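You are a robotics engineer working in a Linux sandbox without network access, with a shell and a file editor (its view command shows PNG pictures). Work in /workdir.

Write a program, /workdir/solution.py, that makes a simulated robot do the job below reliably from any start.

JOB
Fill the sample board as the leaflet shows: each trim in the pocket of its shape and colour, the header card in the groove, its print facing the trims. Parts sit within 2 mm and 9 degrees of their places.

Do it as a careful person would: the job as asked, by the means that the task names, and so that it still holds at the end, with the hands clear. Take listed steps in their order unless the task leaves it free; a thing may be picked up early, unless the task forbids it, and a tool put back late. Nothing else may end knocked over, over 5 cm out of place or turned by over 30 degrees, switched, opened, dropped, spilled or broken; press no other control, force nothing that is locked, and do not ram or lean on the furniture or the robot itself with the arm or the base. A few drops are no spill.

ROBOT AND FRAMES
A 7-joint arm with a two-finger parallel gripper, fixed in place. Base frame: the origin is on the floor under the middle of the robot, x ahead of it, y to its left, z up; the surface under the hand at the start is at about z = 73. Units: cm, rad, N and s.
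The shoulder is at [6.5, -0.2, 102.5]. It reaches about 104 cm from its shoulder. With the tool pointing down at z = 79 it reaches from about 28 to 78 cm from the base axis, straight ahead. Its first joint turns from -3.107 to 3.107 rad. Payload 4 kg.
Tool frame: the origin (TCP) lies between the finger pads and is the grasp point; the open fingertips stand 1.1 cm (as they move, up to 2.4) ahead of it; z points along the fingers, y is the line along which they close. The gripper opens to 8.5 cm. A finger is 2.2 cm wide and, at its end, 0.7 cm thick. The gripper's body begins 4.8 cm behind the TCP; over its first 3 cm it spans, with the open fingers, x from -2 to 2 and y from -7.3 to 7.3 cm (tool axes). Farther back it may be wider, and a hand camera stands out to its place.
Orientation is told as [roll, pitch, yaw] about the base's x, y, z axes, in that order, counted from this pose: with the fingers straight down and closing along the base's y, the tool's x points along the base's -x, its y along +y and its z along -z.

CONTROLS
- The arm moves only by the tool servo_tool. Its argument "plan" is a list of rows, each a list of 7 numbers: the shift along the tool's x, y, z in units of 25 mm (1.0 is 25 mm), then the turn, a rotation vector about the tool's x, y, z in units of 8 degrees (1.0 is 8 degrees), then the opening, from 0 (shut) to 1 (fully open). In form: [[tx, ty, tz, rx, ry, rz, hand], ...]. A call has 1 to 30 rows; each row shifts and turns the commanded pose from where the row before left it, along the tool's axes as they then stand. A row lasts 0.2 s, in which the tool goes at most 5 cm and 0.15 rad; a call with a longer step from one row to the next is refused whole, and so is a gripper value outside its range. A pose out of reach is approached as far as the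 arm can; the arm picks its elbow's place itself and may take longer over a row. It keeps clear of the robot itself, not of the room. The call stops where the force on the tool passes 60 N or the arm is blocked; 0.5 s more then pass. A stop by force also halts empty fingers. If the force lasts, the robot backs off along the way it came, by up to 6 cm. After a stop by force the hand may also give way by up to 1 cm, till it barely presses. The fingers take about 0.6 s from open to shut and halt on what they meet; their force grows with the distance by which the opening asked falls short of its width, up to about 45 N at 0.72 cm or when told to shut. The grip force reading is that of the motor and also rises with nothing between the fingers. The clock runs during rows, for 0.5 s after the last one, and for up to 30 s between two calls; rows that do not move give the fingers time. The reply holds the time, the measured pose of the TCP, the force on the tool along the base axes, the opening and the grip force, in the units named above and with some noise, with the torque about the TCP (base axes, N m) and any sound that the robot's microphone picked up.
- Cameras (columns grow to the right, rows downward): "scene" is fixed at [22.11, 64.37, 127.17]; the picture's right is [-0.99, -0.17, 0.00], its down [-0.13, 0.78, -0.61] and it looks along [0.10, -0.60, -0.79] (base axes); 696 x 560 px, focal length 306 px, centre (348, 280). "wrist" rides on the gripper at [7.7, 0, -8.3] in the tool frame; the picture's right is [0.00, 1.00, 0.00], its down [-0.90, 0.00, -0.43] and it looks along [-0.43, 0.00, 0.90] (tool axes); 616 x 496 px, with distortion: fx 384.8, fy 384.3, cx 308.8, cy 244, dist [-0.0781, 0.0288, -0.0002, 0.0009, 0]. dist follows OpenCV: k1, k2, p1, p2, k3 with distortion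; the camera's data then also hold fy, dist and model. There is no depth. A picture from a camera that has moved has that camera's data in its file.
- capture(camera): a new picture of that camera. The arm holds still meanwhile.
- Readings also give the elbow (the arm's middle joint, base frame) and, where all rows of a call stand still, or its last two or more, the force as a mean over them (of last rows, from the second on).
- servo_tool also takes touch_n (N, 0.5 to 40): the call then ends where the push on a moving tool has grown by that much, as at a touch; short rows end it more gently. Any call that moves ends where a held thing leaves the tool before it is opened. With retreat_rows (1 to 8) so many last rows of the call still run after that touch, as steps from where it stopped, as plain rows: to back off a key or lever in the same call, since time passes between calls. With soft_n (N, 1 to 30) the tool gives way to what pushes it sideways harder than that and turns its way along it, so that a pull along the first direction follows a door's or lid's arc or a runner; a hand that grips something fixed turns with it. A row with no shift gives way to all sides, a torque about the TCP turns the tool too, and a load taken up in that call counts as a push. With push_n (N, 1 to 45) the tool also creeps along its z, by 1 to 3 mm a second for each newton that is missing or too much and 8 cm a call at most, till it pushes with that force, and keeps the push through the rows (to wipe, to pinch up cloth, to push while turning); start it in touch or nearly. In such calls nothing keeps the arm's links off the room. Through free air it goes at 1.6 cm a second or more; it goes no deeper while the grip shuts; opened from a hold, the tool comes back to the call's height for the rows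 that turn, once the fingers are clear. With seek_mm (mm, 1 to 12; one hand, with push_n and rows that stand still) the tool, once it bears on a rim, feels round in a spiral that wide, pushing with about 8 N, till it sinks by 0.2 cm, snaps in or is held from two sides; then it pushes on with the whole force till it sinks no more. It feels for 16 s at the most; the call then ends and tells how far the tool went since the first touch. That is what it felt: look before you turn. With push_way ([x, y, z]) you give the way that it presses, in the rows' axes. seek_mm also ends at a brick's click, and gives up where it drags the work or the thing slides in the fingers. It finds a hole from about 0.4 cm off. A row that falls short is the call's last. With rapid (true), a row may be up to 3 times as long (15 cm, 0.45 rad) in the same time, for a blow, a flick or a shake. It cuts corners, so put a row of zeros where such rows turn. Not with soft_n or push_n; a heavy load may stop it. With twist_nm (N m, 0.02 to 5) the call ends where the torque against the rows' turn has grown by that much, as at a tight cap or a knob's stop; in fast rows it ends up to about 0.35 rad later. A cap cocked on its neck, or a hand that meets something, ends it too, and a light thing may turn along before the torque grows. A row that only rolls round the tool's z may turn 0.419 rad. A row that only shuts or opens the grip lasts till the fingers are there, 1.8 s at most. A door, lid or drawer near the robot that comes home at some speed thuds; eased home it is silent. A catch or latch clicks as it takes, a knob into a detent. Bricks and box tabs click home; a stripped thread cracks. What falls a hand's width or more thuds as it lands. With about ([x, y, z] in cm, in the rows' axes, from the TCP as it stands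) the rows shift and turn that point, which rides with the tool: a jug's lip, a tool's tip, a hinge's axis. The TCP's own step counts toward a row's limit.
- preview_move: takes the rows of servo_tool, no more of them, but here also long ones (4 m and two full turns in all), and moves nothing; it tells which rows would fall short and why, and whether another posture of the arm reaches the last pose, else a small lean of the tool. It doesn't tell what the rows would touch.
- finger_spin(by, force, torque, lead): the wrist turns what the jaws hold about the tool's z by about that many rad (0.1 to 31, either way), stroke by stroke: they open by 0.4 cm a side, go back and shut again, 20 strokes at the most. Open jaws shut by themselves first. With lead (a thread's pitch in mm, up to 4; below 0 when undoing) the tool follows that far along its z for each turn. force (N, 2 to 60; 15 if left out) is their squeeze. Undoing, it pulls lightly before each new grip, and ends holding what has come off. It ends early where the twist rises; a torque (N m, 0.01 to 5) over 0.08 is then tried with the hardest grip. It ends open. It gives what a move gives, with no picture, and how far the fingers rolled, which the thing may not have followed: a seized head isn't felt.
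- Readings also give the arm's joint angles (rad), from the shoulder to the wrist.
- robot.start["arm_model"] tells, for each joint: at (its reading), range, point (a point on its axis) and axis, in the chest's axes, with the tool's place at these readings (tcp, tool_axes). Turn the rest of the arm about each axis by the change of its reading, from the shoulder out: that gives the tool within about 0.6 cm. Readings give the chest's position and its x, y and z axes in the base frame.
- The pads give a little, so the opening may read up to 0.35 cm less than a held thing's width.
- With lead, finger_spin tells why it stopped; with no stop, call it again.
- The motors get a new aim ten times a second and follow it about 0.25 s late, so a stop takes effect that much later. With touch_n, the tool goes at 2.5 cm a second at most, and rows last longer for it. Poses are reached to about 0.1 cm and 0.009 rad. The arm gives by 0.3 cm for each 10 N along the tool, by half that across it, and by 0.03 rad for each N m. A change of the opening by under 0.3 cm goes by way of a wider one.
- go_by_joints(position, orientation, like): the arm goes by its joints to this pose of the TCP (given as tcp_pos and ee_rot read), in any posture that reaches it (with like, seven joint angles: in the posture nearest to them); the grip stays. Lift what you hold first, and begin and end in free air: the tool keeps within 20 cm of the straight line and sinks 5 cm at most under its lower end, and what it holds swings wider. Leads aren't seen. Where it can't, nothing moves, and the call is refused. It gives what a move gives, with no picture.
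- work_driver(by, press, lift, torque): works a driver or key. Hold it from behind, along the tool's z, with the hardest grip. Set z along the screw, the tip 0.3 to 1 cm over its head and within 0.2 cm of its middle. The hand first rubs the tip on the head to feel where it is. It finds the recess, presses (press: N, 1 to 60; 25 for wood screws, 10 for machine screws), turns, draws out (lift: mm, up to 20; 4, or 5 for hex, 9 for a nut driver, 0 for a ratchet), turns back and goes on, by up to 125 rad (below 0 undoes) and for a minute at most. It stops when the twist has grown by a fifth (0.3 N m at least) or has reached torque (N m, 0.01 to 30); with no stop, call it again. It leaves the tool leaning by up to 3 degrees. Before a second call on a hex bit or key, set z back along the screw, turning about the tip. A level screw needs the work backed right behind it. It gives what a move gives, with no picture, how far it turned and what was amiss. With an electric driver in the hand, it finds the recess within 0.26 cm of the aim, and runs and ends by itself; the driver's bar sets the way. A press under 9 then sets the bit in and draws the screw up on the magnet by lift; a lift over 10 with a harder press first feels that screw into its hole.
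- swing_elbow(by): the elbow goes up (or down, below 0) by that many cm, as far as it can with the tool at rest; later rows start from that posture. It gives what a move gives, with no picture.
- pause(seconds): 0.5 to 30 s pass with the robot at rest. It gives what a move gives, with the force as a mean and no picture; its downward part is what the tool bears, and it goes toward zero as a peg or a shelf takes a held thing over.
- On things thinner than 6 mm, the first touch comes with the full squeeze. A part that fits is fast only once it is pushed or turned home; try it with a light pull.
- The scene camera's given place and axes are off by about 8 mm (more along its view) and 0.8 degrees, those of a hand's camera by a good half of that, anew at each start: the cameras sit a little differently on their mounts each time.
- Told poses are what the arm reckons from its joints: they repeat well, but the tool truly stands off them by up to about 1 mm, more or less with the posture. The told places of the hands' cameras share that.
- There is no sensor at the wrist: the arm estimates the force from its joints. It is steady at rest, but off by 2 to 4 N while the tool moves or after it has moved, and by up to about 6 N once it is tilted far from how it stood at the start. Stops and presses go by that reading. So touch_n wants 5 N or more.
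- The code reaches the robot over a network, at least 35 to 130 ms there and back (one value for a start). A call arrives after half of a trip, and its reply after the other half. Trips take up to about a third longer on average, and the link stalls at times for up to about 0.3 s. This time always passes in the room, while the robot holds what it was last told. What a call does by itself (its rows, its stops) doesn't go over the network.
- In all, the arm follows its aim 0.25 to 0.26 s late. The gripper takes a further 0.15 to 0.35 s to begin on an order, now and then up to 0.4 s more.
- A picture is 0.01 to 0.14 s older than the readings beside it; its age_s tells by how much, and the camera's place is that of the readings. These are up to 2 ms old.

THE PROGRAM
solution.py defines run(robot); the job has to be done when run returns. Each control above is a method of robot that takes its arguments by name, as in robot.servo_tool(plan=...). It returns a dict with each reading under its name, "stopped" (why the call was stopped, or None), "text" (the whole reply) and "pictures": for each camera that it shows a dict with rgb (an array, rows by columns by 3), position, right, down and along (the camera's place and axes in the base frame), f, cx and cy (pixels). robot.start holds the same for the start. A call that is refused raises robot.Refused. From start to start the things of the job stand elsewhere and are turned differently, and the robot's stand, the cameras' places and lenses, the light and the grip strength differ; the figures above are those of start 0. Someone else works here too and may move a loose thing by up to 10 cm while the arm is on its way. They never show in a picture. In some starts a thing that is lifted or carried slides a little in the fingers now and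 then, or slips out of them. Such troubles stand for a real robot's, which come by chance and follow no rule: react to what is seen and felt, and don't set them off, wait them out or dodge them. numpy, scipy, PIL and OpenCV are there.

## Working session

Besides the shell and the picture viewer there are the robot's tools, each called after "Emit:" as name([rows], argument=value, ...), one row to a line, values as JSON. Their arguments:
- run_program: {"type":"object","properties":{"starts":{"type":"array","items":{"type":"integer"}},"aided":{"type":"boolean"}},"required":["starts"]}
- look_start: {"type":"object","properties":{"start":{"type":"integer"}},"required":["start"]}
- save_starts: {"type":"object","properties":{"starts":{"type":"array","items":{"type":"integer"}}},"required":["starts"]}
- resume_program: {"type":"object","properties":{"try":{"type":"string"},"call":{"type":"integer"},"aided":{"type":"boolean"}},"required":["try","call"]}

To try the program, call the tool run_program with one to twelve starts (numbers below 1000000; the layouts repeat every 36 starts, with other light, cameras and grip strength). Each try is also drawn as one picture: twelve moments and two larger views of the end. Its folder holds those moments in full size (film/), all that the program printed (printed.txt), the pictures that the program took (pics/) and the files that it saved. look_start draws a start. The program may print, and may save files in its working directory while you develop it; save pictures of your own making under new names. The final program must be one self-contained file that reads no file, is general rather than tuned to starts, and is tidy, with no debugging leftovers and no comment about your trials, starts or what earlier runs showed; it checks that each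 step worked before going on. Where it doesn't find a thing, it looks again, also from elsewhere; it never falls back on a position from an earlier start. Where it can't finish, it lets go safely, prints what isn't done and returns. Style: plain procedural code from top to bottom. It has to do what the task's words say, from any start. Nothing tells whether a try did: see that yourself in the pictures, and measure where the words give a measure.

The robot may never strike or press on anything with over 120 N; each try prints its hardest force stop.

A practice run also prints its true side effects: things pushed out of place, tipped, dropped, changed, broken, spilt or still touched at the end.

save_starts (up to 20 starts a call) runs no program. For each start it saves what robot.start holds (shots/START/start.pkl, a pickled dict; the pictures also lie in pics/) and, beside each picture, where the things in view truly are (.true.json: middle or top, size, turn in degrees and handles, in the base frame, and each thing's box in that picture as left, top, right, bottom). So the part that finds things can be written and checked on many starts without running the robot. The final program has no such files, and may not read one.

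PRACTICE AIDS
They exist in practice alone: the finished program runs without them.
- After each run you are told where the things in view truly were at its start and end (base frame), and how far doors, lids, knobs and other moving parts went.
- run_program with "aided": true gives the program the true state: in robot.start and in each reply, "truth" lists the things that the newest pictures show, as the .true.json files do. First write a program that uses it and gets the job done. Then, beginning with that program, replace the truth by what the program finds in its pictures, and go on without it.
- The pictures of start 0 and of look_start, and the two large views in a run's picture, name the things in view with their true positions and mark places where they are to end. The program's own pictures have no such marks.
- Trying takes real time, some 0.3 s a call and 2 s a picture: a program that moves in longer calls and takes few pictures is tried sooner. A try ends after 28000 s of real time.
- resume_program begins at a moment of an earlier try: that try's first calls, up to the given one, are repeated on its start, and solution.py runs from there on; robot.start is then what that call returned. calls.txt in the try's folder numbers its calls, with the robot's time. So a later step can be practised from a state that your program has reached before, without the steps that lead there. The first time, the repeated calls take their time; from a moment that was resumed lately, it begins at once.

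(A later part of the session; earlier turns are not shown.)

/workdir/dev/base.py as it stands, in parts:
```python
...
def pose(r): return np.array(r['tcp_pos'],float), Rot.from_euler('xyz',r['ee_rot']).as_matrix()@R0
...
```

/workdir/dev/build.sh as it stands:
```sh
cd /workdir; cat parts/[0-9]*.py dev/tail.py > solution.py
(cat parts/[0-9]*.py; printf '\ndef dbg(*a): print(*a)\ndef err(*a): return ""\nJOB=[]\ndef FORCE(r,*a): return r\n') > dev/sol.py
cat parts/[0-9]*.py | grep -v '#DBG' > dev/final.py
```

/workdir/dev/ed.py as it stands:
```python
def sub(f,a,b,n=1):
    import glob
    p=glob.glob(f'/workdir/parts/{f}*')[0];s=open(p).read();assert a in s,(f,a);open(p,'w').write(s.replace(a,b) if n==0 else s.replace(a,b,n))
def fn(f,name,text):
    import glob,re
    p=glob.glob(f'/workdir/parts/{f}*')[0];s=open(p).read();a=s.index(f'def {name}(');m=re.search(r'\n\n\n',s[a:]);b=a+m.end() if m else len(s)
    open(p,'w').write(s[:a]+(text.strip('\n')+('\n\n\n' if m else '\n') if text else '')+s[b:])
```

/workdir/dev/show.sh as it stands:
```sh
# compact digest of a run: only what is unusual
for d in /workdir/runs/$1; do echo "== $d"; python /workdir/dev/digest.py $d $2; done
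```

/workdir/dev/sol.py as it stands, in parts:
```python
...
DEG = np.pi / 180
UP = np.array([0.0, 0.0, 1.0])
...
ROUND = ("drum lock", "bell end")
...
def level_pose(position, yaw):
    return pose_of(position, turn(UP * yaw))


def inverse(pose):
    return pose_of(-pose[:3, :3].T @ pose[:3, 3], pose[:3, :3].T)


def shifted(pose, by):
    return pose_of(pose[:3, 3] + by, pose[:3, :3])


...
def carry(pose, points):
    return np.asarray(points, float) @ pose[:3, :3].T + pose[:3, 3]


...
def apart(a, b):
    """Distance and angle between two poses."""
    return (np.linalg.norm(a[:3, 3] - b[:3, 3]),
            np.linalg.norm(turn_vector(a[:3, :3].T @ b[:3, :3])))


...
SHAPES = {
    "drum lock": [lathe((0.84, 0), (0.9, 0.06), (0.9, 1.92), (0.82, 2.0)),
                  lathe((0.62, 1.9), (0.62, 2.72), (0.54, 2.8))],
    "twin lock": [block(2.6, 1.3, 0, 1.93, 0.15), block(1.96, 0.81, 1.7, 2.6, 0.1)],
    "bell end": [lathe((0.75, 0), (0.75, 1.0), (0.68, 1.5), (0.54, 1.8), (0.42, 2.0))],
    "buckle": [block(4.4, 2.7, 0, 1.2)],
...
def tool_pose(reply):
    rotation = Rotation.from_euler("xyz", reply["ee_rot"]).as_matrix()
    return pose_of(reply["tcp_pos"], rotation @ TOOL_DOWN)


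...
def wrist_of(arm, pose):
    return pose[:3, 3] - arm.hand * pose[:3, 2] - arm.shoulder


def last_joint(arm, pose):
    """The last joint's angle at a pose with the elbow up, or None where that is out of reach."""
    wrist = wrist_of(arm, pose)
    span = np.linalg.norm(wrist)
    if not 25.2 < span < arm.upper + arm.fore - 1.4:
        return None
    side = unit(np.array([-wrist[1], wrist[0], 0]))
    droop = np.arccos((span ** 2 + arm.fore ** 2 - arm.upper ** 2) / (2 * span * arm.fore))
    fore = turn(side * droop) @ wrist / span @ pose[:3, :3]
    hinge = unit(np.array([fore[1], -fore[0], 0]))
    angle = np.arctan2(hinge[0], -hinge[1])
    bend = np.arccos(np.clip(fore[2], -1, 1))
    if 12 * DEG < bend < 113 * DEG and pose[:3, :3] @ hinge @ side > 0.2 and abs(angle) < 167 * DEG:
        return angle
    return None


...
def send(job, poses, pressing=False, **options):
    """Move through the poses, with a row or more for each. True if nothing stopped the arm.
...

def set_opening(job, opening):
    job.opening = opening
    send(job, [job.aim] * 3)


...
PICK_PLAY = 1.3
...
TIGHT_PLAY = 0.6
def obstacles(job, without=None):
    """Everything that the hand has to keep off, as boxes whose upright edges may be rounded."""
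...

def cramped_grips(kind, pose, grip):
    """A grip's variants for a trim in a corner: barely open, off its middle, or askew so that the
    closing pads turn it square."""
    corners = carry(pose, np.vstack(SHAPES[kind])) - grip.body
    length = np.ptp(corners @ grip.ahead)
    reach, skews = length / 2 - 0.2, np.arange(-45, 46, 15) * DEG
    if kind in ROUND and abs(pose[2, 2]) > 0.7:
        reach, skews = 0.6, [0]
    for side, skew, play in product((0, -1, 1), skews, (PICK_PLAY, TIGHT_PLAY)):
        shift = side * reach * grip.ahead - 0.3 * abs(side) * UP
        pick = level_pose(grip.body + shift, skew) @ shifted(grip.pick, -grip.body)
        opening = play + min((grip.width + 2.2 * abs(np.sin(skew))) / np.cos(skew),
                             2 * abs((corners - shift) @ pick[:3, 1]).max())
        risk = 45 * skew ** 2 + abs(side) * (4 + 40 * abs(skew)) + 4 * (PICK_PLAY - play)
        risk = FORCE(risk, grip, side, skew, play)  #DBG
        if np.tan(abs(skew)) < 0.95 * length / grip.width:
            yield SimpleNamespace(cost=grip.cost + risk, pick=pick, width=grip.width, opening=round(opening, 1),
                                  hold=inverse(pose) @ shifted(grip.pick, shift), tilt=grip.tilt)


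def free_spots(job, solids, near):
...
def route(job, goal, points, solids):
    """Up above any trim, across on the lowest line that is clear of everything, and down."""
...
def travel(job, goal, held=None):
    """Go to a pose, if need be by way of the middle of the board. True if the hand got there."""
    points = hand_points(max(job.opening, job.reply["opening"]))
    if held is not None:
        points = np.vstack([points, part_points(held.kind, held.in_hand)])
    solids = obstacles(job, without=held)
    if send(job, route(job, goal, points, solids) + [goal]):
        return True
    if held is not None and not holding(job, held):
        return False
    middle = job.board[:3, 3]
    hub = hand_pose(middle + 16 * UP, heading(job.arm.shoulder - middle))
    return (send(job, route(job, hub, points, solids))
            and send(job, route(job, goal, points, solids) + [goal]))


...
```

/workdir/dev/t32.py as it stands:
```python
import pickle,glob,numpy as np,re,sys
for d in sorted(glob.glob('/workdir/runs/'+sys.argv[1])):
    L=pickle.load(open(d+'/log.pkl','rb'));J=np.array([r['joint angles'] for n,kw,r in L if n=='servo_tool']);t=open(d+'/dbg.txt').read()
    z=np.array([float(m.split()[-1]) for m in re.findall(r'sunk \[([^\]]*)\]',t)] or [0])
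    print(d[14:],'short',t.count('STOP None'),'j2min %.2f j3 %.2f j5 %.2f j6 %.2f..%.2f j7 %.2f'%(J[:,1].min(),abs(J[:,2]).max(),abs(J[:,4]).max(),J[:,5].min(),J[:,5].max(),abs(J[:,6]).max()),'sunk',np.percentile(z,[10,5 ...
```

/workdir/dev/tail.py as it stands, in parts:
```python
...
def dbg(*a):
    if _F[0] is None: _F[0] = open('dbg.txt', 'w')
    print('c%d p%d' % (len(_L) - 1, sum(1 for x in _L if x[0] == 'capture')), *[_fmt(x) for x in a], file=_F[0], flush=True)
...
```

```bash
cd /workdir/dev && for k in "0.000 1.879" "True False None" "1.376 0.009" "1.590 0.002" "0.988 0.093"; do grep -h -B11 "EXP.*$k" ../runs/020*/dbg.txt | grep -v "seat?\| see " | cut -c1-150 | tail -n 14 | awk '/closed/{f=1} f'; echo; done
```

```text
c295 p97 closed 2.750 [0.2, 0.4, 7.6]
c296 p97 STOP stopped in row 3: the held thing left the tool; the commande 1.921 0.528 [-0.1, -1.2, 1.5] 0.000 [0.75, 1.361, -1.215, 0.895, 0.983, 1.5
c296 p97 EXP buckle {'side': 0, 'pitch': -15, 'width': 2.7, 'high': 0, 'skew': 30} [2.75] True False None
--
c326 p106 STOP stopped in row 7: the force on the tool changed by as much a 2.035 0.005 [-0.6, -0.2, 3.1] 1.270 [0.668, 1.286, -1.232, 1.244, 1.18, 1.
c326 p106 put down [0.066 0.072 1.335] [-0.6, -0.2, 3.1]
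c334 p109 inspect [0.928 0.826 0.815 0.451 0.7   0.697] [-0.006  0.003  1.   ] err [-0.13 -0.07  0.1 ] tilt 0
c334 p109 EXP twin lock {'side': 0, 'pitch': 0, 'width': 1.3, 'high': 0, 'skew': 15} [1.32] True True (1.000 1.376 0.009)
c340 p111 closed 1.270 [0.0, -1.1, 2.1]
c341 p111 STOP stopped in row 10: the held thing left the tool; the command 2.114 0.446 [-1.4, -0.8, 1.8] 0.000 [0.206, 1.124, -1.349, 2.011, 1.234, 1
c341 p111 EXP twin lock {'side': 1, 'pitch': 0, 'width': 1.3, 'high': 0, 'skew': 0} [1.27] True False None

c321 p105 closed 1.320 [-0.4, -0.7, 1.3]
c323 p106 held 0.590 -0.283 0.824 err [-0.01  0.35  0.07] tilt 1
c325 p106 STOP stopped in row 7: the force on the tool changed by as much a 2.035 0.004 [-0.5, -0.2, 1.9] 1.270 [0.667, 1.29, -1.237, 1.244, 1.183, 1.
c326 p106 STOP stopped in row 7: the force on the tool changed by as much a 2.035 0.005 [-0.6, -0.2, 3.1] 1.270 [0.668, 1.286, -1.232, 1.244, 1.18, 1.
c326 p106 put down [0.066 0.072 1.335] [-0.6, -0.2, 3.1]
c334 p109 inspect [0.928 0.826 0.815 0.451 0.7   0.697] [-0.006  0.003  1.   ] err [-0.13 -0.07  0.1 ] tilt 0
c334 p109 EXP twin lock {'side': 0, 'pitch': 0, 'width': 1.3, 'high': 0, 'skew': 15} [1.32] True True (1.000 1.376 0.009)

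c308 p100 closed 2.730 [1.9, -0.9, 4.2]
c310 p101 held 0.150 -0.014 0.941 err [ 0.03  0.01 -0.07] tilt 0
c312 p101 STOP stopped in row 20: the force on the tool changed by as much  0.687 0.004 [-0.1, 1.9, 5.3] 1.270 [-1.136, 0.951, -0.744, 1.667, 0.977, 0
c313 p101 STOP stopped in row 7: the force on the tool changed by as much a 0.713 0.004 [0.3, 1.5, 4.8] 1.270 [-1.136, 0.948, -0.74, 1.669, 0.976, 0.6
c313 p101 put down [ 0.08  -0.09  -0.039] [0.3, 1.5, 4.8]
c321 p104 inspect [0.508 0.651 0.987 1.067 0.987 0.987] [0. 0. 1.] err [ 0.06  0.   -0.05] tilt 0
c321 p104 EXP twin lock {'side': 0, 'pitch': 15, 'width': 1.3, 'high': 1, 'skew': 45} [2.73] True True (1.000 1.590 0.002)

c158 p54 closed 2.890 [0.8, 0.2, 1.7]
c160 p55 held 0.236 -0.012 0.964 err [-0.06  0.13  0.01] tilt 1
c162 p55 STOP stopped in row 16: the force on the tool changed by as much  0.787 0.005 [2.2, 0.2, 0.2] 2.830 [-0.358, 1.862, -1.677, 1.461, 0.909, 1.5
c163 p55 STOP stopped in row 6: the force on the tool changed by as much a 0.786 0.004 [3.1, 0.8, 0.4] 2.830 [-0.358, 1.859, -1.674, 1.461, 0.908, 1.5
c163 p55 put down [0.083 0.004 0.086] [3.1, 0.8, 0.4]
c171 p58 inspect [0.864 0.93  0.835 0.847 0.849 0.828] [ 0.002 -0.154  0.988] err [-0.11  0.02  0.  ] tilt 0
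c171 p58 EXP buckle {'side': 0, 'pitch': 55, 'width': 2.7, 'high': 1, 'skew': 15} [2.89] True True (0.988 0.093 0.257)
```

```bash
cd /workdir/dev && grep -h -B16 "EXP.*0.000 1.879" ../runs/020*/dbg.txt | grep -v "seat?" | cut -c1-150; cat > e.py <<'E'
from ed import *
fn('60','cramped_grips','''
def cramped_grips(kind, pose, grip):
    """A grip's variants for a trim in a corner: barely open, off its middle, or askew as far as the
    closing pads still catch it."""
    corners = carry(pose, np.vstack(SHAPES[kind])) - grip.body
    length = np.ptp(corners @ grip.ahead)
    reach, skews = length / 2 - 0.2, np.arange(-45, 46, 15) * DEG
    if kind in ROUND and abs(pose[2, 2]) > 0.7:
        reach, skews = 0.6, [0]
    for side, skew, play in product((0, -1, 1), skews, (PICK_PLAY, TIGHT_PLAY)):
        if abs(skew) > min(np.arctan(0.9 * length / grip.width), (46 - 15 * (length > 3) - 15 * abs(side)) * DEG):
            continue
        shift = side * reach * grip.ahead - 0.3 * abs(side) * UP
        pick = level_pose(grip.body + shift, skew) @ shifted(grip.pick, -grip.body)
        opening = play + min((grip.width + 2.2 * abs(np.sin(skew))) / np.cos(skew),
                             2 * abs((corners - shift) @ pick[:3, 1]).max())
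        risk = 30 * skew ** 2 + abs(side) * (4 + 20 * abs(skew)) + 4 * (PICK_PLAY - play)
        yield SimpleNamespace(cost=grip.cost + risk, pick=pick, width=grip.width, opening=round(opening, 1),
                              hold=inverse(pose) @ shifted(grip.pick, shift), tilt=grip.tilt)
''')
sub('50','''def last_joint(arm, pose):
    """The last joint's angle at a pose with the elbow up, or None where that is out of reach."""
    wrist = wrist_of(arm, pose)
    span = np.linalg.norm(wrist)
    if not 25.2 < span < arm.upper + arm.fore - 1.4:
''','''def upper_arm_slope(arm, wrist):
    span = np.linalg.norm(wrist)
    cosine = (span ** 2 + arm.upper ** 2 - arm.fore ** 2) / (2 * span * arm.upper)
    return np.arcsin(wrist[2] / span) + np.arccos(min(cosine, 1))


def last_joint(arm, pose):
    """The last joint's angle at a pose with the elbow up and ahead of the shoulder, or None where
    that is out of reach."""
    wrist = wrist_of(arm, pose)
    span = np.linalg.norm(wrist)
    if not 25.2 < span < arm.upper + arm.fore - 1.4 or upper_arm_slope(arm, wrist) > 84 * DEG:
''')
sub('50','''def set_opening(''','''def raise_elbow(job):
    """Swing the elbow back up where it has drifted aside, so that the arm's postures stay alike."""
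    top = job.arm.shoulder[2] + job.arm.upper * np.sin(upper_arm_slope(job.arm, wrist_of(job.arm, job.tool)))
    sag = top - job.reply["elbow"][2]
    if sag > 1.5:
        before = job.tool  #DBG
        job.reply = job.robot.swing_elbow(by=float(sag))
        dbg("elbow", sag, top - job.reply["elbow"][2], apart(before, tool_pose(job.reply)), job.reply["stopped"], job.reply["joint angles"])  #DBG
        send(job, [job.aim])


def set_opening(''')
sub('60','''    solids = obstacles(job, without=held)
    if send(job, route(job, goal, points, solids) + [goal]):
        return True
''','''    solids = obstacles(job, without=held)
    if send(job, route(job, goal, points, solids) + [goal]):
        if held is None:
            raise_elbow(job)
        return True
''')
E
python e.py; sed -i '/^def FORCE/d' tail.py; sh build.sh; python -c "import sol"
```

```text
c360 p117 spot green twin lock 2 -1.863 0.795 [20.855 31.097 74.258] 0.000 True
c360 p117 EXP twin lock {'side': -1, 'pitch': -15, 'width': 1.3, 'high': 0, 'skew': 0} [1.27] True True (1.000 0.056 0.010)
c363 p118 see 1.000 [-0.033 -0.024] 0.510 err [-0.16  0.   -0.04] tilt 0
c366 p119 see 0.980 [ 0.017 -0.011] 0.022 err [-0.14 -0.01 -0.04] tilt 0
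c367 p119 closed 4.400 [0.6, 1.1, 1.4]
c369 p120 held 0.980 -0.002 0.626 err [-0.08 -0.01  0.02] tilt 0
c370 p120 STOP stopped in row 5: the force on the tool changed by as much a 2.029 0.003 [-0.4, -1.3, 2.5] 4.400 [0.941, 1.44, -1.36, 0.55, 1.272, 1.83
c371 p120 STOP stopped in row 8: the force on the tool changed by as much a 2.934 0.004 [-0.8, -1.0, 4.7] 4.400 [0.942, 1.44, -1.354, 0.546, 1.267, 1.
c372 p120 STOP stopped in row 10: the force on the tool changed by as much  2.778 0.004 [-0.3, -1.8, 3.3] 4.400 [0.944, 1.44, -1.347, 0.543, 1.262, 1.
c373 p120 STOP stopped in row 7: the force on the tool changed by as much a 2.938 0.004 [0.0, -1.8, 4.0] 4.400 [0.944, 1.44, -1.342, 0.546, 1.257, 1.8
c373 p120 put down [-0.058  0.119  3.128] [0.0, -1.8, 4.0]
c381 p123 inspect [0.388 0.45  0.409 1.029 0.949 0.946] [0. 1. 0.] err [-0.13 -0.03  0.01] tilt 90
c381 p123 spot green buckle 1 -1.243 1.000 [30.558 52.875 73.358] 1.000 True
c381 p123 EXP buckle {'side': -1, 'pitch': -15, 'width': 4.4, 'high': 0, 'skew': 0} [4.4] True True (0.000 1.879 2.896)
```

Emit:
run_program(starts=[18,23], aided=true)

```text
start 18: the program ran to its end; ended at 580 s after 324 calls; force stops 0; side effects: none; picture: runs/021_start18/film.png
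truly, at the start (base frame, cm): red buckle middle [54.2, -38.5, 74.0], turned 86.0 degrees; yellow buckle middle [55.0, 5.5, 74.0], turned -44.0 degrees; green buckle middle [29.5, 3.7, 73.6], turned -169.0 degrees; blue buckle middle [66.1, -41.2, 73.6], turned 148.0 degrees; red bell end middle [55.9, -44.2, 74.0], turned -119.0 degrees; yellow bell end middle [71.5, 13.7, 74.0], turned -163.0 degrees; green bell end middle [64.3, 1.1, 74.0], turned 163.0 degrees; blue bell end middle [42.1, -30.6, 74.4], turned -141.0 degrees; red twin lock middle [42.6, 19.6, 74.3], turned 179.0 degrees; yellow twin lock middle [43.4, 10.7, 74.7], turned -111.0 degrees; green twin lock middle [66.6, 16.2, 74.3], turned 83.0 degrees; blue twin lock middle [29.7, -37.9, 74.3], turned 71.0 degrees; red drum lock middle [32.8, -13.5, 74.4], turned 123.0 degrees; yellow drum lock middle [29.8, 14.0, 74.4], turned 105.0 degrees; green drum lock middle [49.5, -35.5, 74.8], turned 40.0 degrees; blue drum lock middle [48.6, -39.8, 74.8], turned -158.0 degrees
truly, at the end (base frame, cm): red buckle middle [41.2, -5.9, 75.0], turned 90.0 degrees; yellow buckle middle [41.2, -11.3, 75.0], turned -90.0 degrees; green buckle middle [41.3, -16.8, 75.0], turned 90.0 degrees; blue buckle middle [41.3, -22.1, 75.0], turned 90.0 degrees; red bell end middle [45.2, -5.9, 75.4], turned -59.0 degrees; yellow bell end middle [45.2, -11.4, 75.4], turned 166.0 degrees; green bell end middle [45.2, -16.7, 75.4], turned 162.0 degrees; blue bell end middle [45.2, -22.1, 75.4], turned -52.0 degrees; red twin lock middle [48.7, -5.9, 75.7], turned -90.0 degrees; yellow twin lock middle [48.7, -11.3, 75.7], turned -90.0 degrees; green twin lock middle [48.8, -16.7, 75.7], turned 90.0 degrees; blue twin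 lock middle [48.7, -22.2, 75.7], turned 90.0 degrees; red drum lock middle [52.2, -5.9, 75.8], turned 89.0 degrees; yellow drum lock middle [52.2, -11.3, 75.8], turned 91.0 degrees; green drum lock middle [52.2, -16.7, 75.8], turned 89.0 degrees; blue drum lock middle [52.2, -22.1, 75.8], turned -90.0 degrees
real 371 cpu 26

start 23: the program ran to its end; ended at 833 s after 441 calls; force stops 0; side effects: none; picture: runs/021_start23/film.png
truly, at the start (base frame, cm): red buckle middle [62.1, 17.4, 74.0], turned -140.0 degrees; yellow buckle middle [39.5, 64.8, 73.6], turned -76.0 degrees; green buckle middle [24.5, 27.0, 73.6], turned -25.0 degrees; blue buckle middle [75.1, 24.3, 73.6], turned -100.0 degrees; red bell end middle [35.4, 13.3, 74.0], turned -126.0 degrees; yellow bell end middle [33.4, 46.0, 74.4], turned 42.0 degrees; green bell end middle [11.3, 45.8, 74.0], turned 91.0 degrees; blue bell end middle [42.0, 11.6, 74.0], turned -88.0 degrees; red twin lock middle [54.7, 46.2, 74.3], turned -52.0 degrees; yellow twin lock middle [50.0, 50.9, 74.3], turned -40.0 degrees; green twin lock middle [43.3, 55.5, 74.3], turned -123.0 degrees; blue twin lock middle [47.0, 4.6, 74.3], turned 62.0 degrees; red drum lock middle [55.7, 11.3, 74.8], turned 140.0 degrees; yellow drum lock middle [16.1, 51.3, 74.4], turned -176.0 degrees; green drum lock middle [71.6, 17.4, 74.4], turned 21.0 degrees; blue drum lock middle [65.4, 23.2, 74.8], turned -172.0 degrees
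truly, at the end (base frame, cm): red buckle middle [33.3, 31.9, 75.0], turned -45.0 degrees; yellow buckle middle [37.3, 28.0, 75.0], turned -45.0 degrees; green buckle middle [41.0, 24.3, 75.0], turned -45.0 degrees; blue buckle middle [44.9, 20.4, 75.0], turned 135.0 degrees; red bell end middle [36.2, 34.7, 75.4], turned -126.0 degrees; yellow bell end middle [40.0, 31.0, 75.4], turned -19.0 degrees; green bell end middle [43.9, 27.1, 75.4], turned 91.0 degrees; blue bell end middle [47.7, 23.3, 75.4], turned -88.0 degrees; red twin lock middle [38.6, 37.2, 75.7], turned -45.0 degrees; yellow twin lock middle [42.5, 33.4, 75.7], turned -45.0 degrees; green twin lock middle [46.3, 29.6, 75.7], turned 134.0 degrees; blue twin lock middle [50.2, 25.8, 75.7], turned 135.0 degrees; red drum lock middle [41.1, 39.7, 75.8], turned 135.0 degrees; yellow drum lock middle [44.9, 35.9, 75.8], turned -44.0 degrees; green drum lock middle [48.8, 32.0, 75.8], turned 135.0 degrees; blue drum lock middle [52.7, 28.3, 75.8], turned 135.0 degrees
real 527 cpu 39
```

```bash
cd /workdir; ls; ls dev parts; wc -l parts/*; cd dev; python t32.py '021*'; sh show.sh '021_start23' | head -120
```

```text
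dev
parts
parts_before_hole
pics
runs
shots
solution.py
start0
v
dev:
ba.py
ba2.py
ba3.py
base.py
boards.pkl
build.sh
cal3.pkl
cal3b.pkl
digest.py
drops.py
ds10.pkl
ds9.pkl
e.py
ed.py
exp1.py
exp2.py
final.py
h.pkl
lay.pkl
ld.py
mc.pkl
mc.py
mk_ds.py
mont.py
moved.py
resume.py
show.sh
sol.py
survey_test.py
sv13.pkl
sv14.pkl
sv17.pkl
sv22.pkl
sv7.pkl
sv9.pkl
t10.py
t11.py
t12.py
t13.py
t14.py
t15.py
t16.py
t17.py
t18.py
t19.py
t20.py
t21.py
t22.py
t23.py
t24.py
t25.py
t26.py
t27.py
t28.py
t29.py
t30.py
t31.py
t32.py
t5.py
t6.py
t7.py
t8.py
t9.py
t_1.py
t_2.py
t_3.py
t_4.py
t_all.py
t_ba.py
t_c.py
t_d.py
t_edge.py
t_f.py
t_fix.py
t_fix2.py
t_lay.py
t_mount.py
t_p.py
t_plan.py
t_shape.py
t_spot.py
t_tri.py
tail.py

parts:
00_head.py
10_camera.py
20_board.py
30_trims.py
40_room.py
50_arm.py
60_plan.py
70_survey.py
80_act.py
85_card.py
90_run.py
  109 parts/00_head.py
   93 parts/10_camera.py
  149 parts/20_board.py
  224 parts/30_trims.py
  179 parts/40_room.py
  167 parts/50_arm.py
  300 parts/60_plan.py
  141 parts/70_survey.py
  205 parts/80_act.py
  157 parts/85_card.py
   45 parts/90_run.py
 1769 total
021_start18 short 0 j2min 0.13 j3 1.04 j5 1.02 j6 0.21..1.24 j7 2.71 sunk [-0.02  0.02  0.04] rubs 0
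021_start23 short 0 j2min 0.11 j3 1.00 j5 1.16 j6 0.22..1.41 j7 2.69 sunk [-0.01  0.02  0.17] rubs 2
== /workdir/runs/021_start23
c3 p1 find 0.887 [43. 30.6 74.8]
    c11 p4 elbow 5.097 0.587 (0.075 0.001) None [0.531, 0.634, -0.314, 1.6, 0.229, 0.942, 0.817]
    c15 p5 elbow 2.568 0.358 (0.033 0.001) None [0.494, 0.627, -0.265, 1.6, 0.098, 0.991, 2.187]
c54 p19 PLAN yellow drum lock 102.000 [-33.836 -4.644 -1.839] 1.000 (False 12.750 1.800 -15.000)
    c70 p22 elbow 2.695 0.495 (0.090 0.000) None [0.96, 0.641, -0.284, 1.686, 0.222, 0.85, 0.752]
    c74 p23 elbow 7.410 0.410 (0.081 0.005) None [1.951, 0.759, 0.258, 2.004, 0.986, 0.756, -2.524]
    c78 p24 elbow 1.526 0.326 (0.041 0.000) None [0.955, 0.634, -0.243, 1.689, 0.187, 0.843, -1.103]
c108 p33 PLAN blue drum lock 207.300 [20.801 10.43 -1.426] 1.000 (True 1.165 1.800 0.000)
    c110 p33 elbow 2.181 0.681 (0.044 0.001) None [0.244, 1.025, -0.304, 1.03, 0.291, 1.124, 1.037]
c152 p45 PLAN green twin lock 274.000 [-17.661 17.507 -1.789] 1.000 (True 2.488 2.600 5.000)
    c154 p45 elbow 2.236 0.346 (0.042 0.002) None [0.862, 1.103, -0.215, 0.826, 0.113, 1.227, 1.56]
c238 p69 PLAN red buckle 418.200 [22.622 4.108 -1.409] 1.000 (True 1.139 4.400 0.000)
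    c240 p69 elbow 2.185 0.585 (0.022 0.003) None [0.476, 0.911, 0.351, 1.292, -0.33, 0.995, -0.942]
c254 p73 PLAN yellow buckle 445.500 [-26.98 21.46 -1.81] 1.000 (False 4.655 4.400 -5.000)
    c256 p73 elbow 1.696 0.196 (0.049 0.001) None [1.072, 1.274, -0.236, 0.461, 0.297, 1.368, 2.196]
    c273 p77 elbow 4.746 0.246 (0.057 0.002) None [0.541, 0.785, -0.157, 1.815, -1.161, 0.588, 2.213]
    c277 p78 elbow 3.815 0.215 (0.094 0.002) None [1.168, 0.895, 0.271, 1.159, -0.23, 1.112, -0.801]
c279 p79 PLAN yellow buckle 497.200 [-20.936 10.133 -1.182] 0.997 (True 4.000 2.700 5.000)
    c291 p82 elbow 6.431 0.371 (0.067 0.003) None [0.457, 0.916, -0.182, 1.574, -0.902, 0.864, 2.208]
    c295 p83 elbow 3.226 0.416 (0.078 0.004) None [1.175, 0.897, 0.293, 1.15, -0.253, 1.129, -0.787]
    c297 p84 inspect [0.052 0.047 0.043 0.748 0.898 0.894] [-0.064 -0.04 0.997] err [0.01 -0.03 0.16] tilt 0
c297 p84 PLAN yellow buckle 530.400 [-21.924 12. -1.272] 0.997 (False -2.401 4.400 15.000)
    c314 p88 elbow 6.941 0.351 (0.066 0.002) None [0.463, 0.915, -0.171, 1.581, -0.922, 0.866, 2.231]
    c318 p89 elbow 3.134 0.624 (0.047 0.002) None [1.199, 0.901, 0.347, 1.155, -0.304, 1.131, -0.754]
c320 p90 PLAN yellow buckle 576.500 [-20.784 10.054 -1.263] 0.999 (True 3.252 2.700 5.000)
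    c331 p93 sunk [-0.041 0.07 0.426] [-0.3, 0.4, 2.9]
    c334 p93 sunk again [0.019 0.01 0.266] [-1.1, 3.5, 1.3]
    c335 p94 low err [-0.05 0.07 0.17] tilt 2
    c340 p95 sunk [-0.024 0.049 0.419] [-1.8, 0.9, 1.2]
    c344 p95 sunk again [-0.004 -0.001 0.279] [-0.8, 0.2, 1.8]
    c345 p96 low err [-0.03 0.07 0.18] tilt 2
c358 p100 PLAN yellow buckle 658.000 [-20.68 -5.952 -1.368] 1.000 (True 2.526 2.700 5.000)
    c360 p100 elbow 3.084 0.374 (0.066 0.000) None [0.969, 0.635, -0.234, 1.915, 0.246, 0.534, -0.073]
c388 p108 PLAN blue buckle 708.900 [26.853 18.143 -1.781] 1.000 (True 2.796 2.700 10.000)
    c405 p112 elbow 3.600 0.280 (0.075 0.002) None [0.651, 0.609, -0.241, 1.611, 0.314, 0.761, 2.545]
c407 p113 holder card 0.943 [-0.008 0.124 -0.006] 
    c410 p113 elbow 3.548 0.438 (0.033 0.000) None [0.897, 0.93, 0.326, 1.101, -0.291, 1.148, -1.44]
    c429 p116 elbow 3.414 0.314 (0.105 0.001) None [0.564, 0.492, -0.25, 1.81, 0.271, 0.665, 2.69]
    c431 p117 groove card [0.945 0.446 0.365] [0.061 -0.012 -0.005] [0.282 0.073 0.]
    c434 p117 elbow 4.027 0.447 (0.071 0.009) None [0.857, 0.525, 0.403, 1.628, -0.234, 1.035, -1.525]
    c439 p118 elbow 1.609 0.419 (0.033 0.002) None [0.56, 0.52, -0.311, 1.635, 0.178, 1.018, 1.775]
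clean blocks 11 last c441 p119 board ([ 0.046 -0.096  0.011] 
```

```bash
cd /workdir; cat parts/00_head.py parts/10_camera.py parts/20_board.py
```

```text
"""Fill the sample board in the leaflet's order: drum locks, twin locks, bell ends, buckles, card.

Lengths are in cm and angles in rad. A pose is a 4 x 4 matrix. The board's frame lies in the
middle of its face, x along the rows and y toward the groove. A part's frame lies in the middle
of its foot, z toward its top.
"""
from functools import lru_cache
from itertools import product
from types import SimpleNamespace

import cv2
import numpy as np
from scipy.optimize import least_squares, linear_sum_assignment
from scipy.spatial.transform import Rotation

DEG = np.pi / 180
UP = np.array([0.0, 0.0, 1.0])
COMPASS = np.array([[np.cos(a), np.sin(a)] for a in np.arange(24) * np.pi / 12])

# The robot.
TOOL_DOWN = np.diag([-1.0, 1.0, -1.0])
CAMERA_MOUNT = np.array([[0, -0.90269, -0.43029, 7.7], [1, 0, 0, 0],
                         [0, -0.43029, 0.90269, -8.3], [0, 0, 0, 1]])
FULL_OPENING = 8.53
ROUGH_TABLE_Z = 73.0

# The board: each kind's row, and the length and width of its pockets.
COLOURS = ("red", "yellow", "green", "blue")
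KINDS = ("drum lock", "twin lock", "bell end", "buckle")
ROUND = ("drum lock", "bell end")
COLUMN_X = (-8.1, -2.7, 2.7, 8.1)
POCKETS = {"drum lock": (5.0, 1.9, 1.9), "twin lock": (1.5, 2.7, 1.4),
           "bell end": (-2.0, 1.6, 1.6), "buckle": (-6.0, 4.5, 2.8)}
STRIPE = (-8.4, 4.0, 0.8)
FACE = (-0.9, 22.4, 16.4)
FACE_HEIGHT = 1.8
POCKET_DEPTH = 0.4
GROOVE_Y = 8.4
GROOVE_DEPTH = 1.0
GROOVE_END_HEIGHT = 0.8
TRAY_FLOOR = 0.4
HOLDER_FLOOR = 0.8

# The parts.
SIZES = {"drum lock": (1.8, 1.8, 2.8), "twin lock": (2.6, 1.3, 2.6), "bell end": (1.5, 1.5, 2.0),
         "buckle": (4.4, 2.7, 1.2), "card": (14.0, 0.3, 5.5)}


# ---------------------------------------------------------------- geometry

def turn(vector):
    return cv2.Rodrigues(np.asarray(vector, float))[0]


def turn_vector(rotation):
    return Rotation.from_matrix(rotation).as_rotvec()


def pose_of(position=(0, 0, 0), rotation=np.eye(3)):
    pose = np.eye(4)
    pose[:3, :3] = rotation
    pose[:3, 3] = position
    return pose


def level_pose(position, yaw):
    return pose_of(position, turn(UP * yaw))


def inverse(pose):
    return pose_of(-pose[:3, :3].T @ pose[:3, 3], pose[:3, :3].T)


def shifted(pose, by):
    return pose_of(pose[:3, 3] + by, pose[:3, :3])


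def nudged(pose, by):
    """A pose shifted along and turned about its own axes."""
    return pose @ pose_of(by[:3], turn(by[3:6]))


def carry(pose, points):
    return np.asarray(points, float) @ pose[:3, :3].T + pose[:3, 3]


def heading(vector):
    return np.arctan2(vector[1], vector[0])


def wrap(angle, period=2 * np.pi):
    return (angle + period / 2) % period - period / 2


def unit(vectors):
    return vectors / np.maximum(np.linalg.norm(vectors, axis=-1, keepdims=True), 1e-9)


def apart(a, b):
    """Distance and angle between two poses."""
    return (np.linalg.norm(a[:3, 3] - b[:3, 3]),
            np.linalg.norm(turn_vector(a[:3, :3].T @ b[:3, :3])))


def grid(xs, ys, z=0.0):
    x, y = np.meshgrid(xs, ys)
    return np.stack([x, y, np.full(x.shape, float(z))], -1)


# ---------------------------------------------------------------- cameras

def told_pose(picture):
    axes = np.array([picture["right"], picture["down"], picture["along"]], float).T
    return pose_of(picture["position"], Rotation.from_matrix(axes).as_matrix())


def make_view(picture, pose):
    """A picture with its camera's lens and pose, and a mask for what is hidden in it."""
    rgb = np.asarray(picture["rgb"]).astype(np.float32)
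    return SimpleNamespace(
        rgb=balanced(rgb), pose=pose, hidden=np.zeros(rgb.shape[:2], np.uint8),
        focal=np.array([picture["f"], picture.get("fy", picture["f"])], float),
        centre=np.array([picture["cx"], picture["cy"]], float) - 0.5,
        dist=np.array(picture.get("dist", np.zeros(5)), float))


def balanced(rgb):
    """The picture without its colour cast, judged from its pale parts."""
    pixels = rgb[::4, ::4].reshape(-1, 3)
    high, low = pixels.max(1), pixels.min(1)
    pale = pixels[(high > 50) & (high < 250) & (low > 0.62 * high)]
    if len(pale) < 200:
        return rgb
    return rgb / np.median(pale / pale.mean(1, keepdims=True), axis=0)


def project(view, points):
    local = (points - view.pose[:3, 3]) @ view.pose[:3, :3]
    depth = np.maximum(local[..., 2], 0.1)
    x, y = local[..., 0] / depth, local[..., 1] / depth
    k1, k2, p1, p2, k3 = view.dist
    r2 = np.minimum(x * x + y * y, 2.0)
    gain = 1 + r2 * (k1 + r2 * (k2 + r2 * k3)) + 2 * np.clip(p1 * y + p2 * x, -0.1, 0.1)
    return np.stack([x * gain + p2 * r2, y * gain + p1 * r2], -1) * view.focal + view.centre


def rays(view, pixels):
    flat = ((np.asarray(pixels, float) - view.centre) / view.focal).reshape(-1, 1, 2)
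    flat = cv2.undistortPoints(flat, np.eye(3), view.dist).reshape(-1, 2)
    return np.c_[flat, np.ones(len(flat))] @ view.pose[:3, :3].T


def at_height(view, pixels, z):
    ways = rays(view, pixels)
    lengths = (z - view.pose[2, 3]) / np.minimum(ways[:, 2], -1e-3)
    return view.pose[:3, 3] + ways * lengths[:, None]


def in_sight(view, pixels, border=3):
    rows, columns = view.hidden.shape
    u, v = pixels[..., 0], pixels[..., 1]
    inside = (u >= border) & (u < columns - 1 - border) & (v >= border) & (v < rows - 1 - border)
    u, v = np.where(inside, u + 0.5, 0).astype(int), np.where(inside, v + 0.5, 0).astype(int)
    return inside & (view.hidden[v, u] == 0)


def sample(image, pixels):
    pixels = np.clip(pixels, -10, 4000).astype(np.float32)
    return cv2.remap(image, pixels[..., 0], pixels[..., 1], cv2.INTER_LINEAR,
                     borderMode=cv2.BORDER_REPLICATE)


def profiles(view, pixels, normals, reach):
    """Colours along each normal, every half pixel."""
    steps = np.arange(-reach - 2.5, reach + 2.6, 0.5)
    return steps, sample(view.rgb, pixels[:, None] + steps[None, :, None] * normals[:, None])


def steepest_rise(steps, values, allowed=True):
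    """Where each profile rises most, to a fraction of a pixel, and the index of that place."""
    slope = np.zeros_like(values)
    slope[:, 1:-1] = values[:, 2:] - values[:, :-2]
    peak = 5 + (slope * allowed)[:, 5:-5].argmax(1)
    near = peak[:, None] + np.arange(-3, 4)
    weights = np.take_along_axis(slope, near, 1)
    weights = np.maximum(weights - 0.3 * weights[:, 3:4], 1e-6)
    return (steps[near] * weights).sum(1) / weights.sum(1), peak


def mask_of(view, shapes):
    """The pixels that convex shapes cover, with a small border."""
    mask = np.zeros_like(view.hidden)
    for corners in shapes:
        outline = cv2.convexHull(np.clip(project(view, corners), -3000, 3000).astype(np.float32))
        cv2.fillConvexPoly(mask, np.round(outline * 16).astype(np.int32), 1, shift=4)
    return cv2.dilate(mask, np.ones((5, 5)))


def hiding(view, shapes):
    return SimpleNamespace(**{**vars(view), "hidden": view.hidden | mask_of(view, shapes)})


# ---------------------------------------------------------------- seeing the board

def board_pattern(points):
    """1 where the board's face is white and 0 in its pockets and stripes and round it."""
    x, y = points[..., 0], points[..., 1]
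    white = (abs(x) < FACE[1] / 2) & (abs(y - FACE[0]) < FACE[2] / 2)
    off = abs(abs(abs(x) - 5.4) - 2.7)
    for kind, (row, length, width) in [*POCKETS.items(), ("stripe", STRIPE)]:
        if kind in ROUND:
            white &= np.hypot(off, y - row) > length / 2
        else:
            white &= (off > length / 2) | (abs(y - row) > width / 2)
    return white.astype(np.float32)


def detail(image):
    return cv2.GaussianBlur(image, (0, 0), 0.9) - cv2.GaussianBlur(image, (0, 0), 3.0)


def spot_board(view, face_z, middle=(50.0, 0.0), span=(45.0, 75.0), yaws=range(0, 360, 4)):
    """The best match of the board's pattern in a view: its score and the rough pose."""
    cell = 0.4
    ground = grid(np.arange(-span[0], span[0], cell) + middle[0],
                  np.arange(-span[1], span[1], cell) + middle[1], face_z)
    pixels = project(view, ground)
    seen = cv2.erode(in_sight(view, pixels).astype(np.uint8), np.ones((5, 5)))
    flat = detail(np.log(sample(view.rgb.min(2), pixels) + 15)) * seen
    flat += 0.03 * (np.indices(flat.shape).sum(0) % 2).astype(np.float32)
    half = 36
    patch = grid(np.arange(-half, half + 1) * cell, np.arange(-half, half + 1) * cell)

    def match(yaw):
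        local = patch @ turn(UP * yaw)
        inner = (abs(local[..., 0]) < 11) & (abs(local[..., 1]) < 9)
        scores = cv2.matchTemplate(flat, detail(board_pattern(local)) * inner, cv2.TM_CCORR_NORMED)
        _, score, _, (column, row) = cv2.minMaxLoc(scores)
        return score, yaw, row + half, column + half

    best = max(match(yaw * DEG) for yaw in yaws)
    score, yaw, row, column = max(match(best[1] + step * DEG) for step in range(-2, 3))
    return score, level_pose(ground[row, column], yaw)


def rectangle_rim(x, y, length, width, spacing, outward=1):
    """Rows of a point on a rectangle's rim and the way from there to the white side."""
    rows = []
    for way, depth, side in (((1, 0, 0), length, width), ((0, 1, 0), width, length)):
        for way in (np.array(way), -np.array(way)):
            reach = side / 2 - min(0.25, side / 4)
            for along in np.linspace(-reach, reach, max(int(side / spacing), 4)):
                point = [x, y, 0] + way * depth / 2 + np.cross(UP, way) * along
                rows.append(np.r_[point, way * outward])
    return np.array(rows)


def board_rims():
    """The rims of the pockets, the stripes and the white face itself."""
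    rims = [rectangle_rim(0, *FACE, 0.6, outward=-1)]
    for x in COLUMN_X:
        for kind, (y, length, width) in [*POCKETS.items(), ("stripe", STRIPE)]:
            if kind in ROUND:
                ways = np.c_[COMPASS, np.zeros(len(COMPASS))]
                rims.append(np.c_[[x, y, 0] + ways * length / 2, ways])
            else:
                rims.append(rectangle_rim(x, y, length, width, 0.4))
    return np.vstack(rims)


BOARD_RIMS = board_rims()


def white_edges(view, pose, rims, reach):
    """The rim points that show in a view: the points, their pixels and the edge normals."""
    points, ways = rims[:, :3], rims[:, 3:]
    pixels = project(view, carry(pose, points))
    along = project(view, carry(pose, points + 0.01 * np.cross(UP, ways))) - pixels
    normals = unit(along[:, ::-1] * [-1, 1])
    steps, colours = profiles(view, pixels, normals, reach)
    paleness = colours.min(2)
    offsets, peak = steepest_rise(steps, paleness)
    pixels = pixels + normals * offsets[:, None]
    index = np.arange(len(points))
    dark, light = paleness[index, peak - 4], paleness[index, peak + 4]
    good = (dark < 0.7 * light) & (light > 0.75 * colours[index, peak + 5].max(1)) & (light > 50)
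    good &= in_sight(view, pixels) & in_sight(view, pixels + normals * 3)
    return points[good], pixels[good], normals[good]


def edge_misses(view, pose, edges):
    points, pixels, normals = edges
    return ((project(view, carry(pose, points)) - pixels) * normals).sum(1)


def fit_rims(view, pose, rims=BOARD_RIMS, reaches=(8, 4, 2)):
    """A level thing's pose refined on its white rims, or None if they don't agree with it."""
    start, change = pose, np.zeros(5)

    def moved(x):
        return start @ level_pose(x[:3], x[3] / 10)

    for reach in reaches:
        edges = white_edges(view, pose, rims, reach)
        if len(edges[0]) < 40:
            return None
        change = least_squares(
            lambda x: np.r_[edge_misses(view, moved(x), edges) + x[4], x * [1, 1, 3, 1, 2]],
            change, loss="cauchy", f_scale=reach / 5).x
        pose = moved(change)
    agree = abs(edge_misses(view, pose, edges) + change[4]) < 0.7
    spread = np.linalg.eigvalsh(edges[2][agree].T @ edges[2][agree])[0]
    expected = in_sight(view, project(view, carry(pose, rims[:, :3]))).sum()
    return pose if agree.sum() > 0.6 * expected and spread > 2.5 else None


def camera_over_board(view, guess):
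    """The camera's pose in the board's frame, from that view alone, or None."""
    board = fit_rims(view, guess)
    if board is None:
        return None
    for reach in (3, 2):
        edges = white_edges(view, board, BOARD_RIMS, reach)
        change = least_squares(lambda x: edge_misses(view, nudged(board, x), edges) + x[6],
                               np.zeros(7), loss="cauchy", f_scale=reach / 5).x
        board = nudged(board, change)
    return inverse(board) @ view.pose


def calibrate(sights, board):
    """From pairs of the tool's pose and the camera's pose over the board: the camera's pose on
    the hand, the board's pose at its given height, and the misfit."""
    def misses(x):
        mount, pose = nudged(CAMERA_MOUNT, x), nudged(board, x[6:] * (1, 1, 0, 1, 1, 1))
        errors = [inverse(tool) @ pose @ camera @ inverse(mount) for tool, camera in sights]
        return np.concatenate([np.r_[error[:3, 3], 30 * turn_vector(error[:3, :3])] for error in errors])

    best = least_squares(lambda x: np.r_[misses(x), 0.01 * x], np.zeros(12)).x
    pose = board @ level_pose((*best[6:8], 0), best[11])
    return nudged(CAMERA_MOUNT, best), pose, abs(misses(best)).max()


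def column_colours(views, board):
    """The colour of each column, read from its stripe."""
    spots = carry(board, grid(COLUMN_X, [STRIPE[0]]))
    votes = sum(np.vstack([has_colour(sample(view.rgb, project(view, spots)), colour)
                           & in_sight(view, project(view, spots)) for colour in COLOURS])
                for view in views)
    return [COLOURS[index] for index in linear_sum_assignment(-votes.T)[1]]
```

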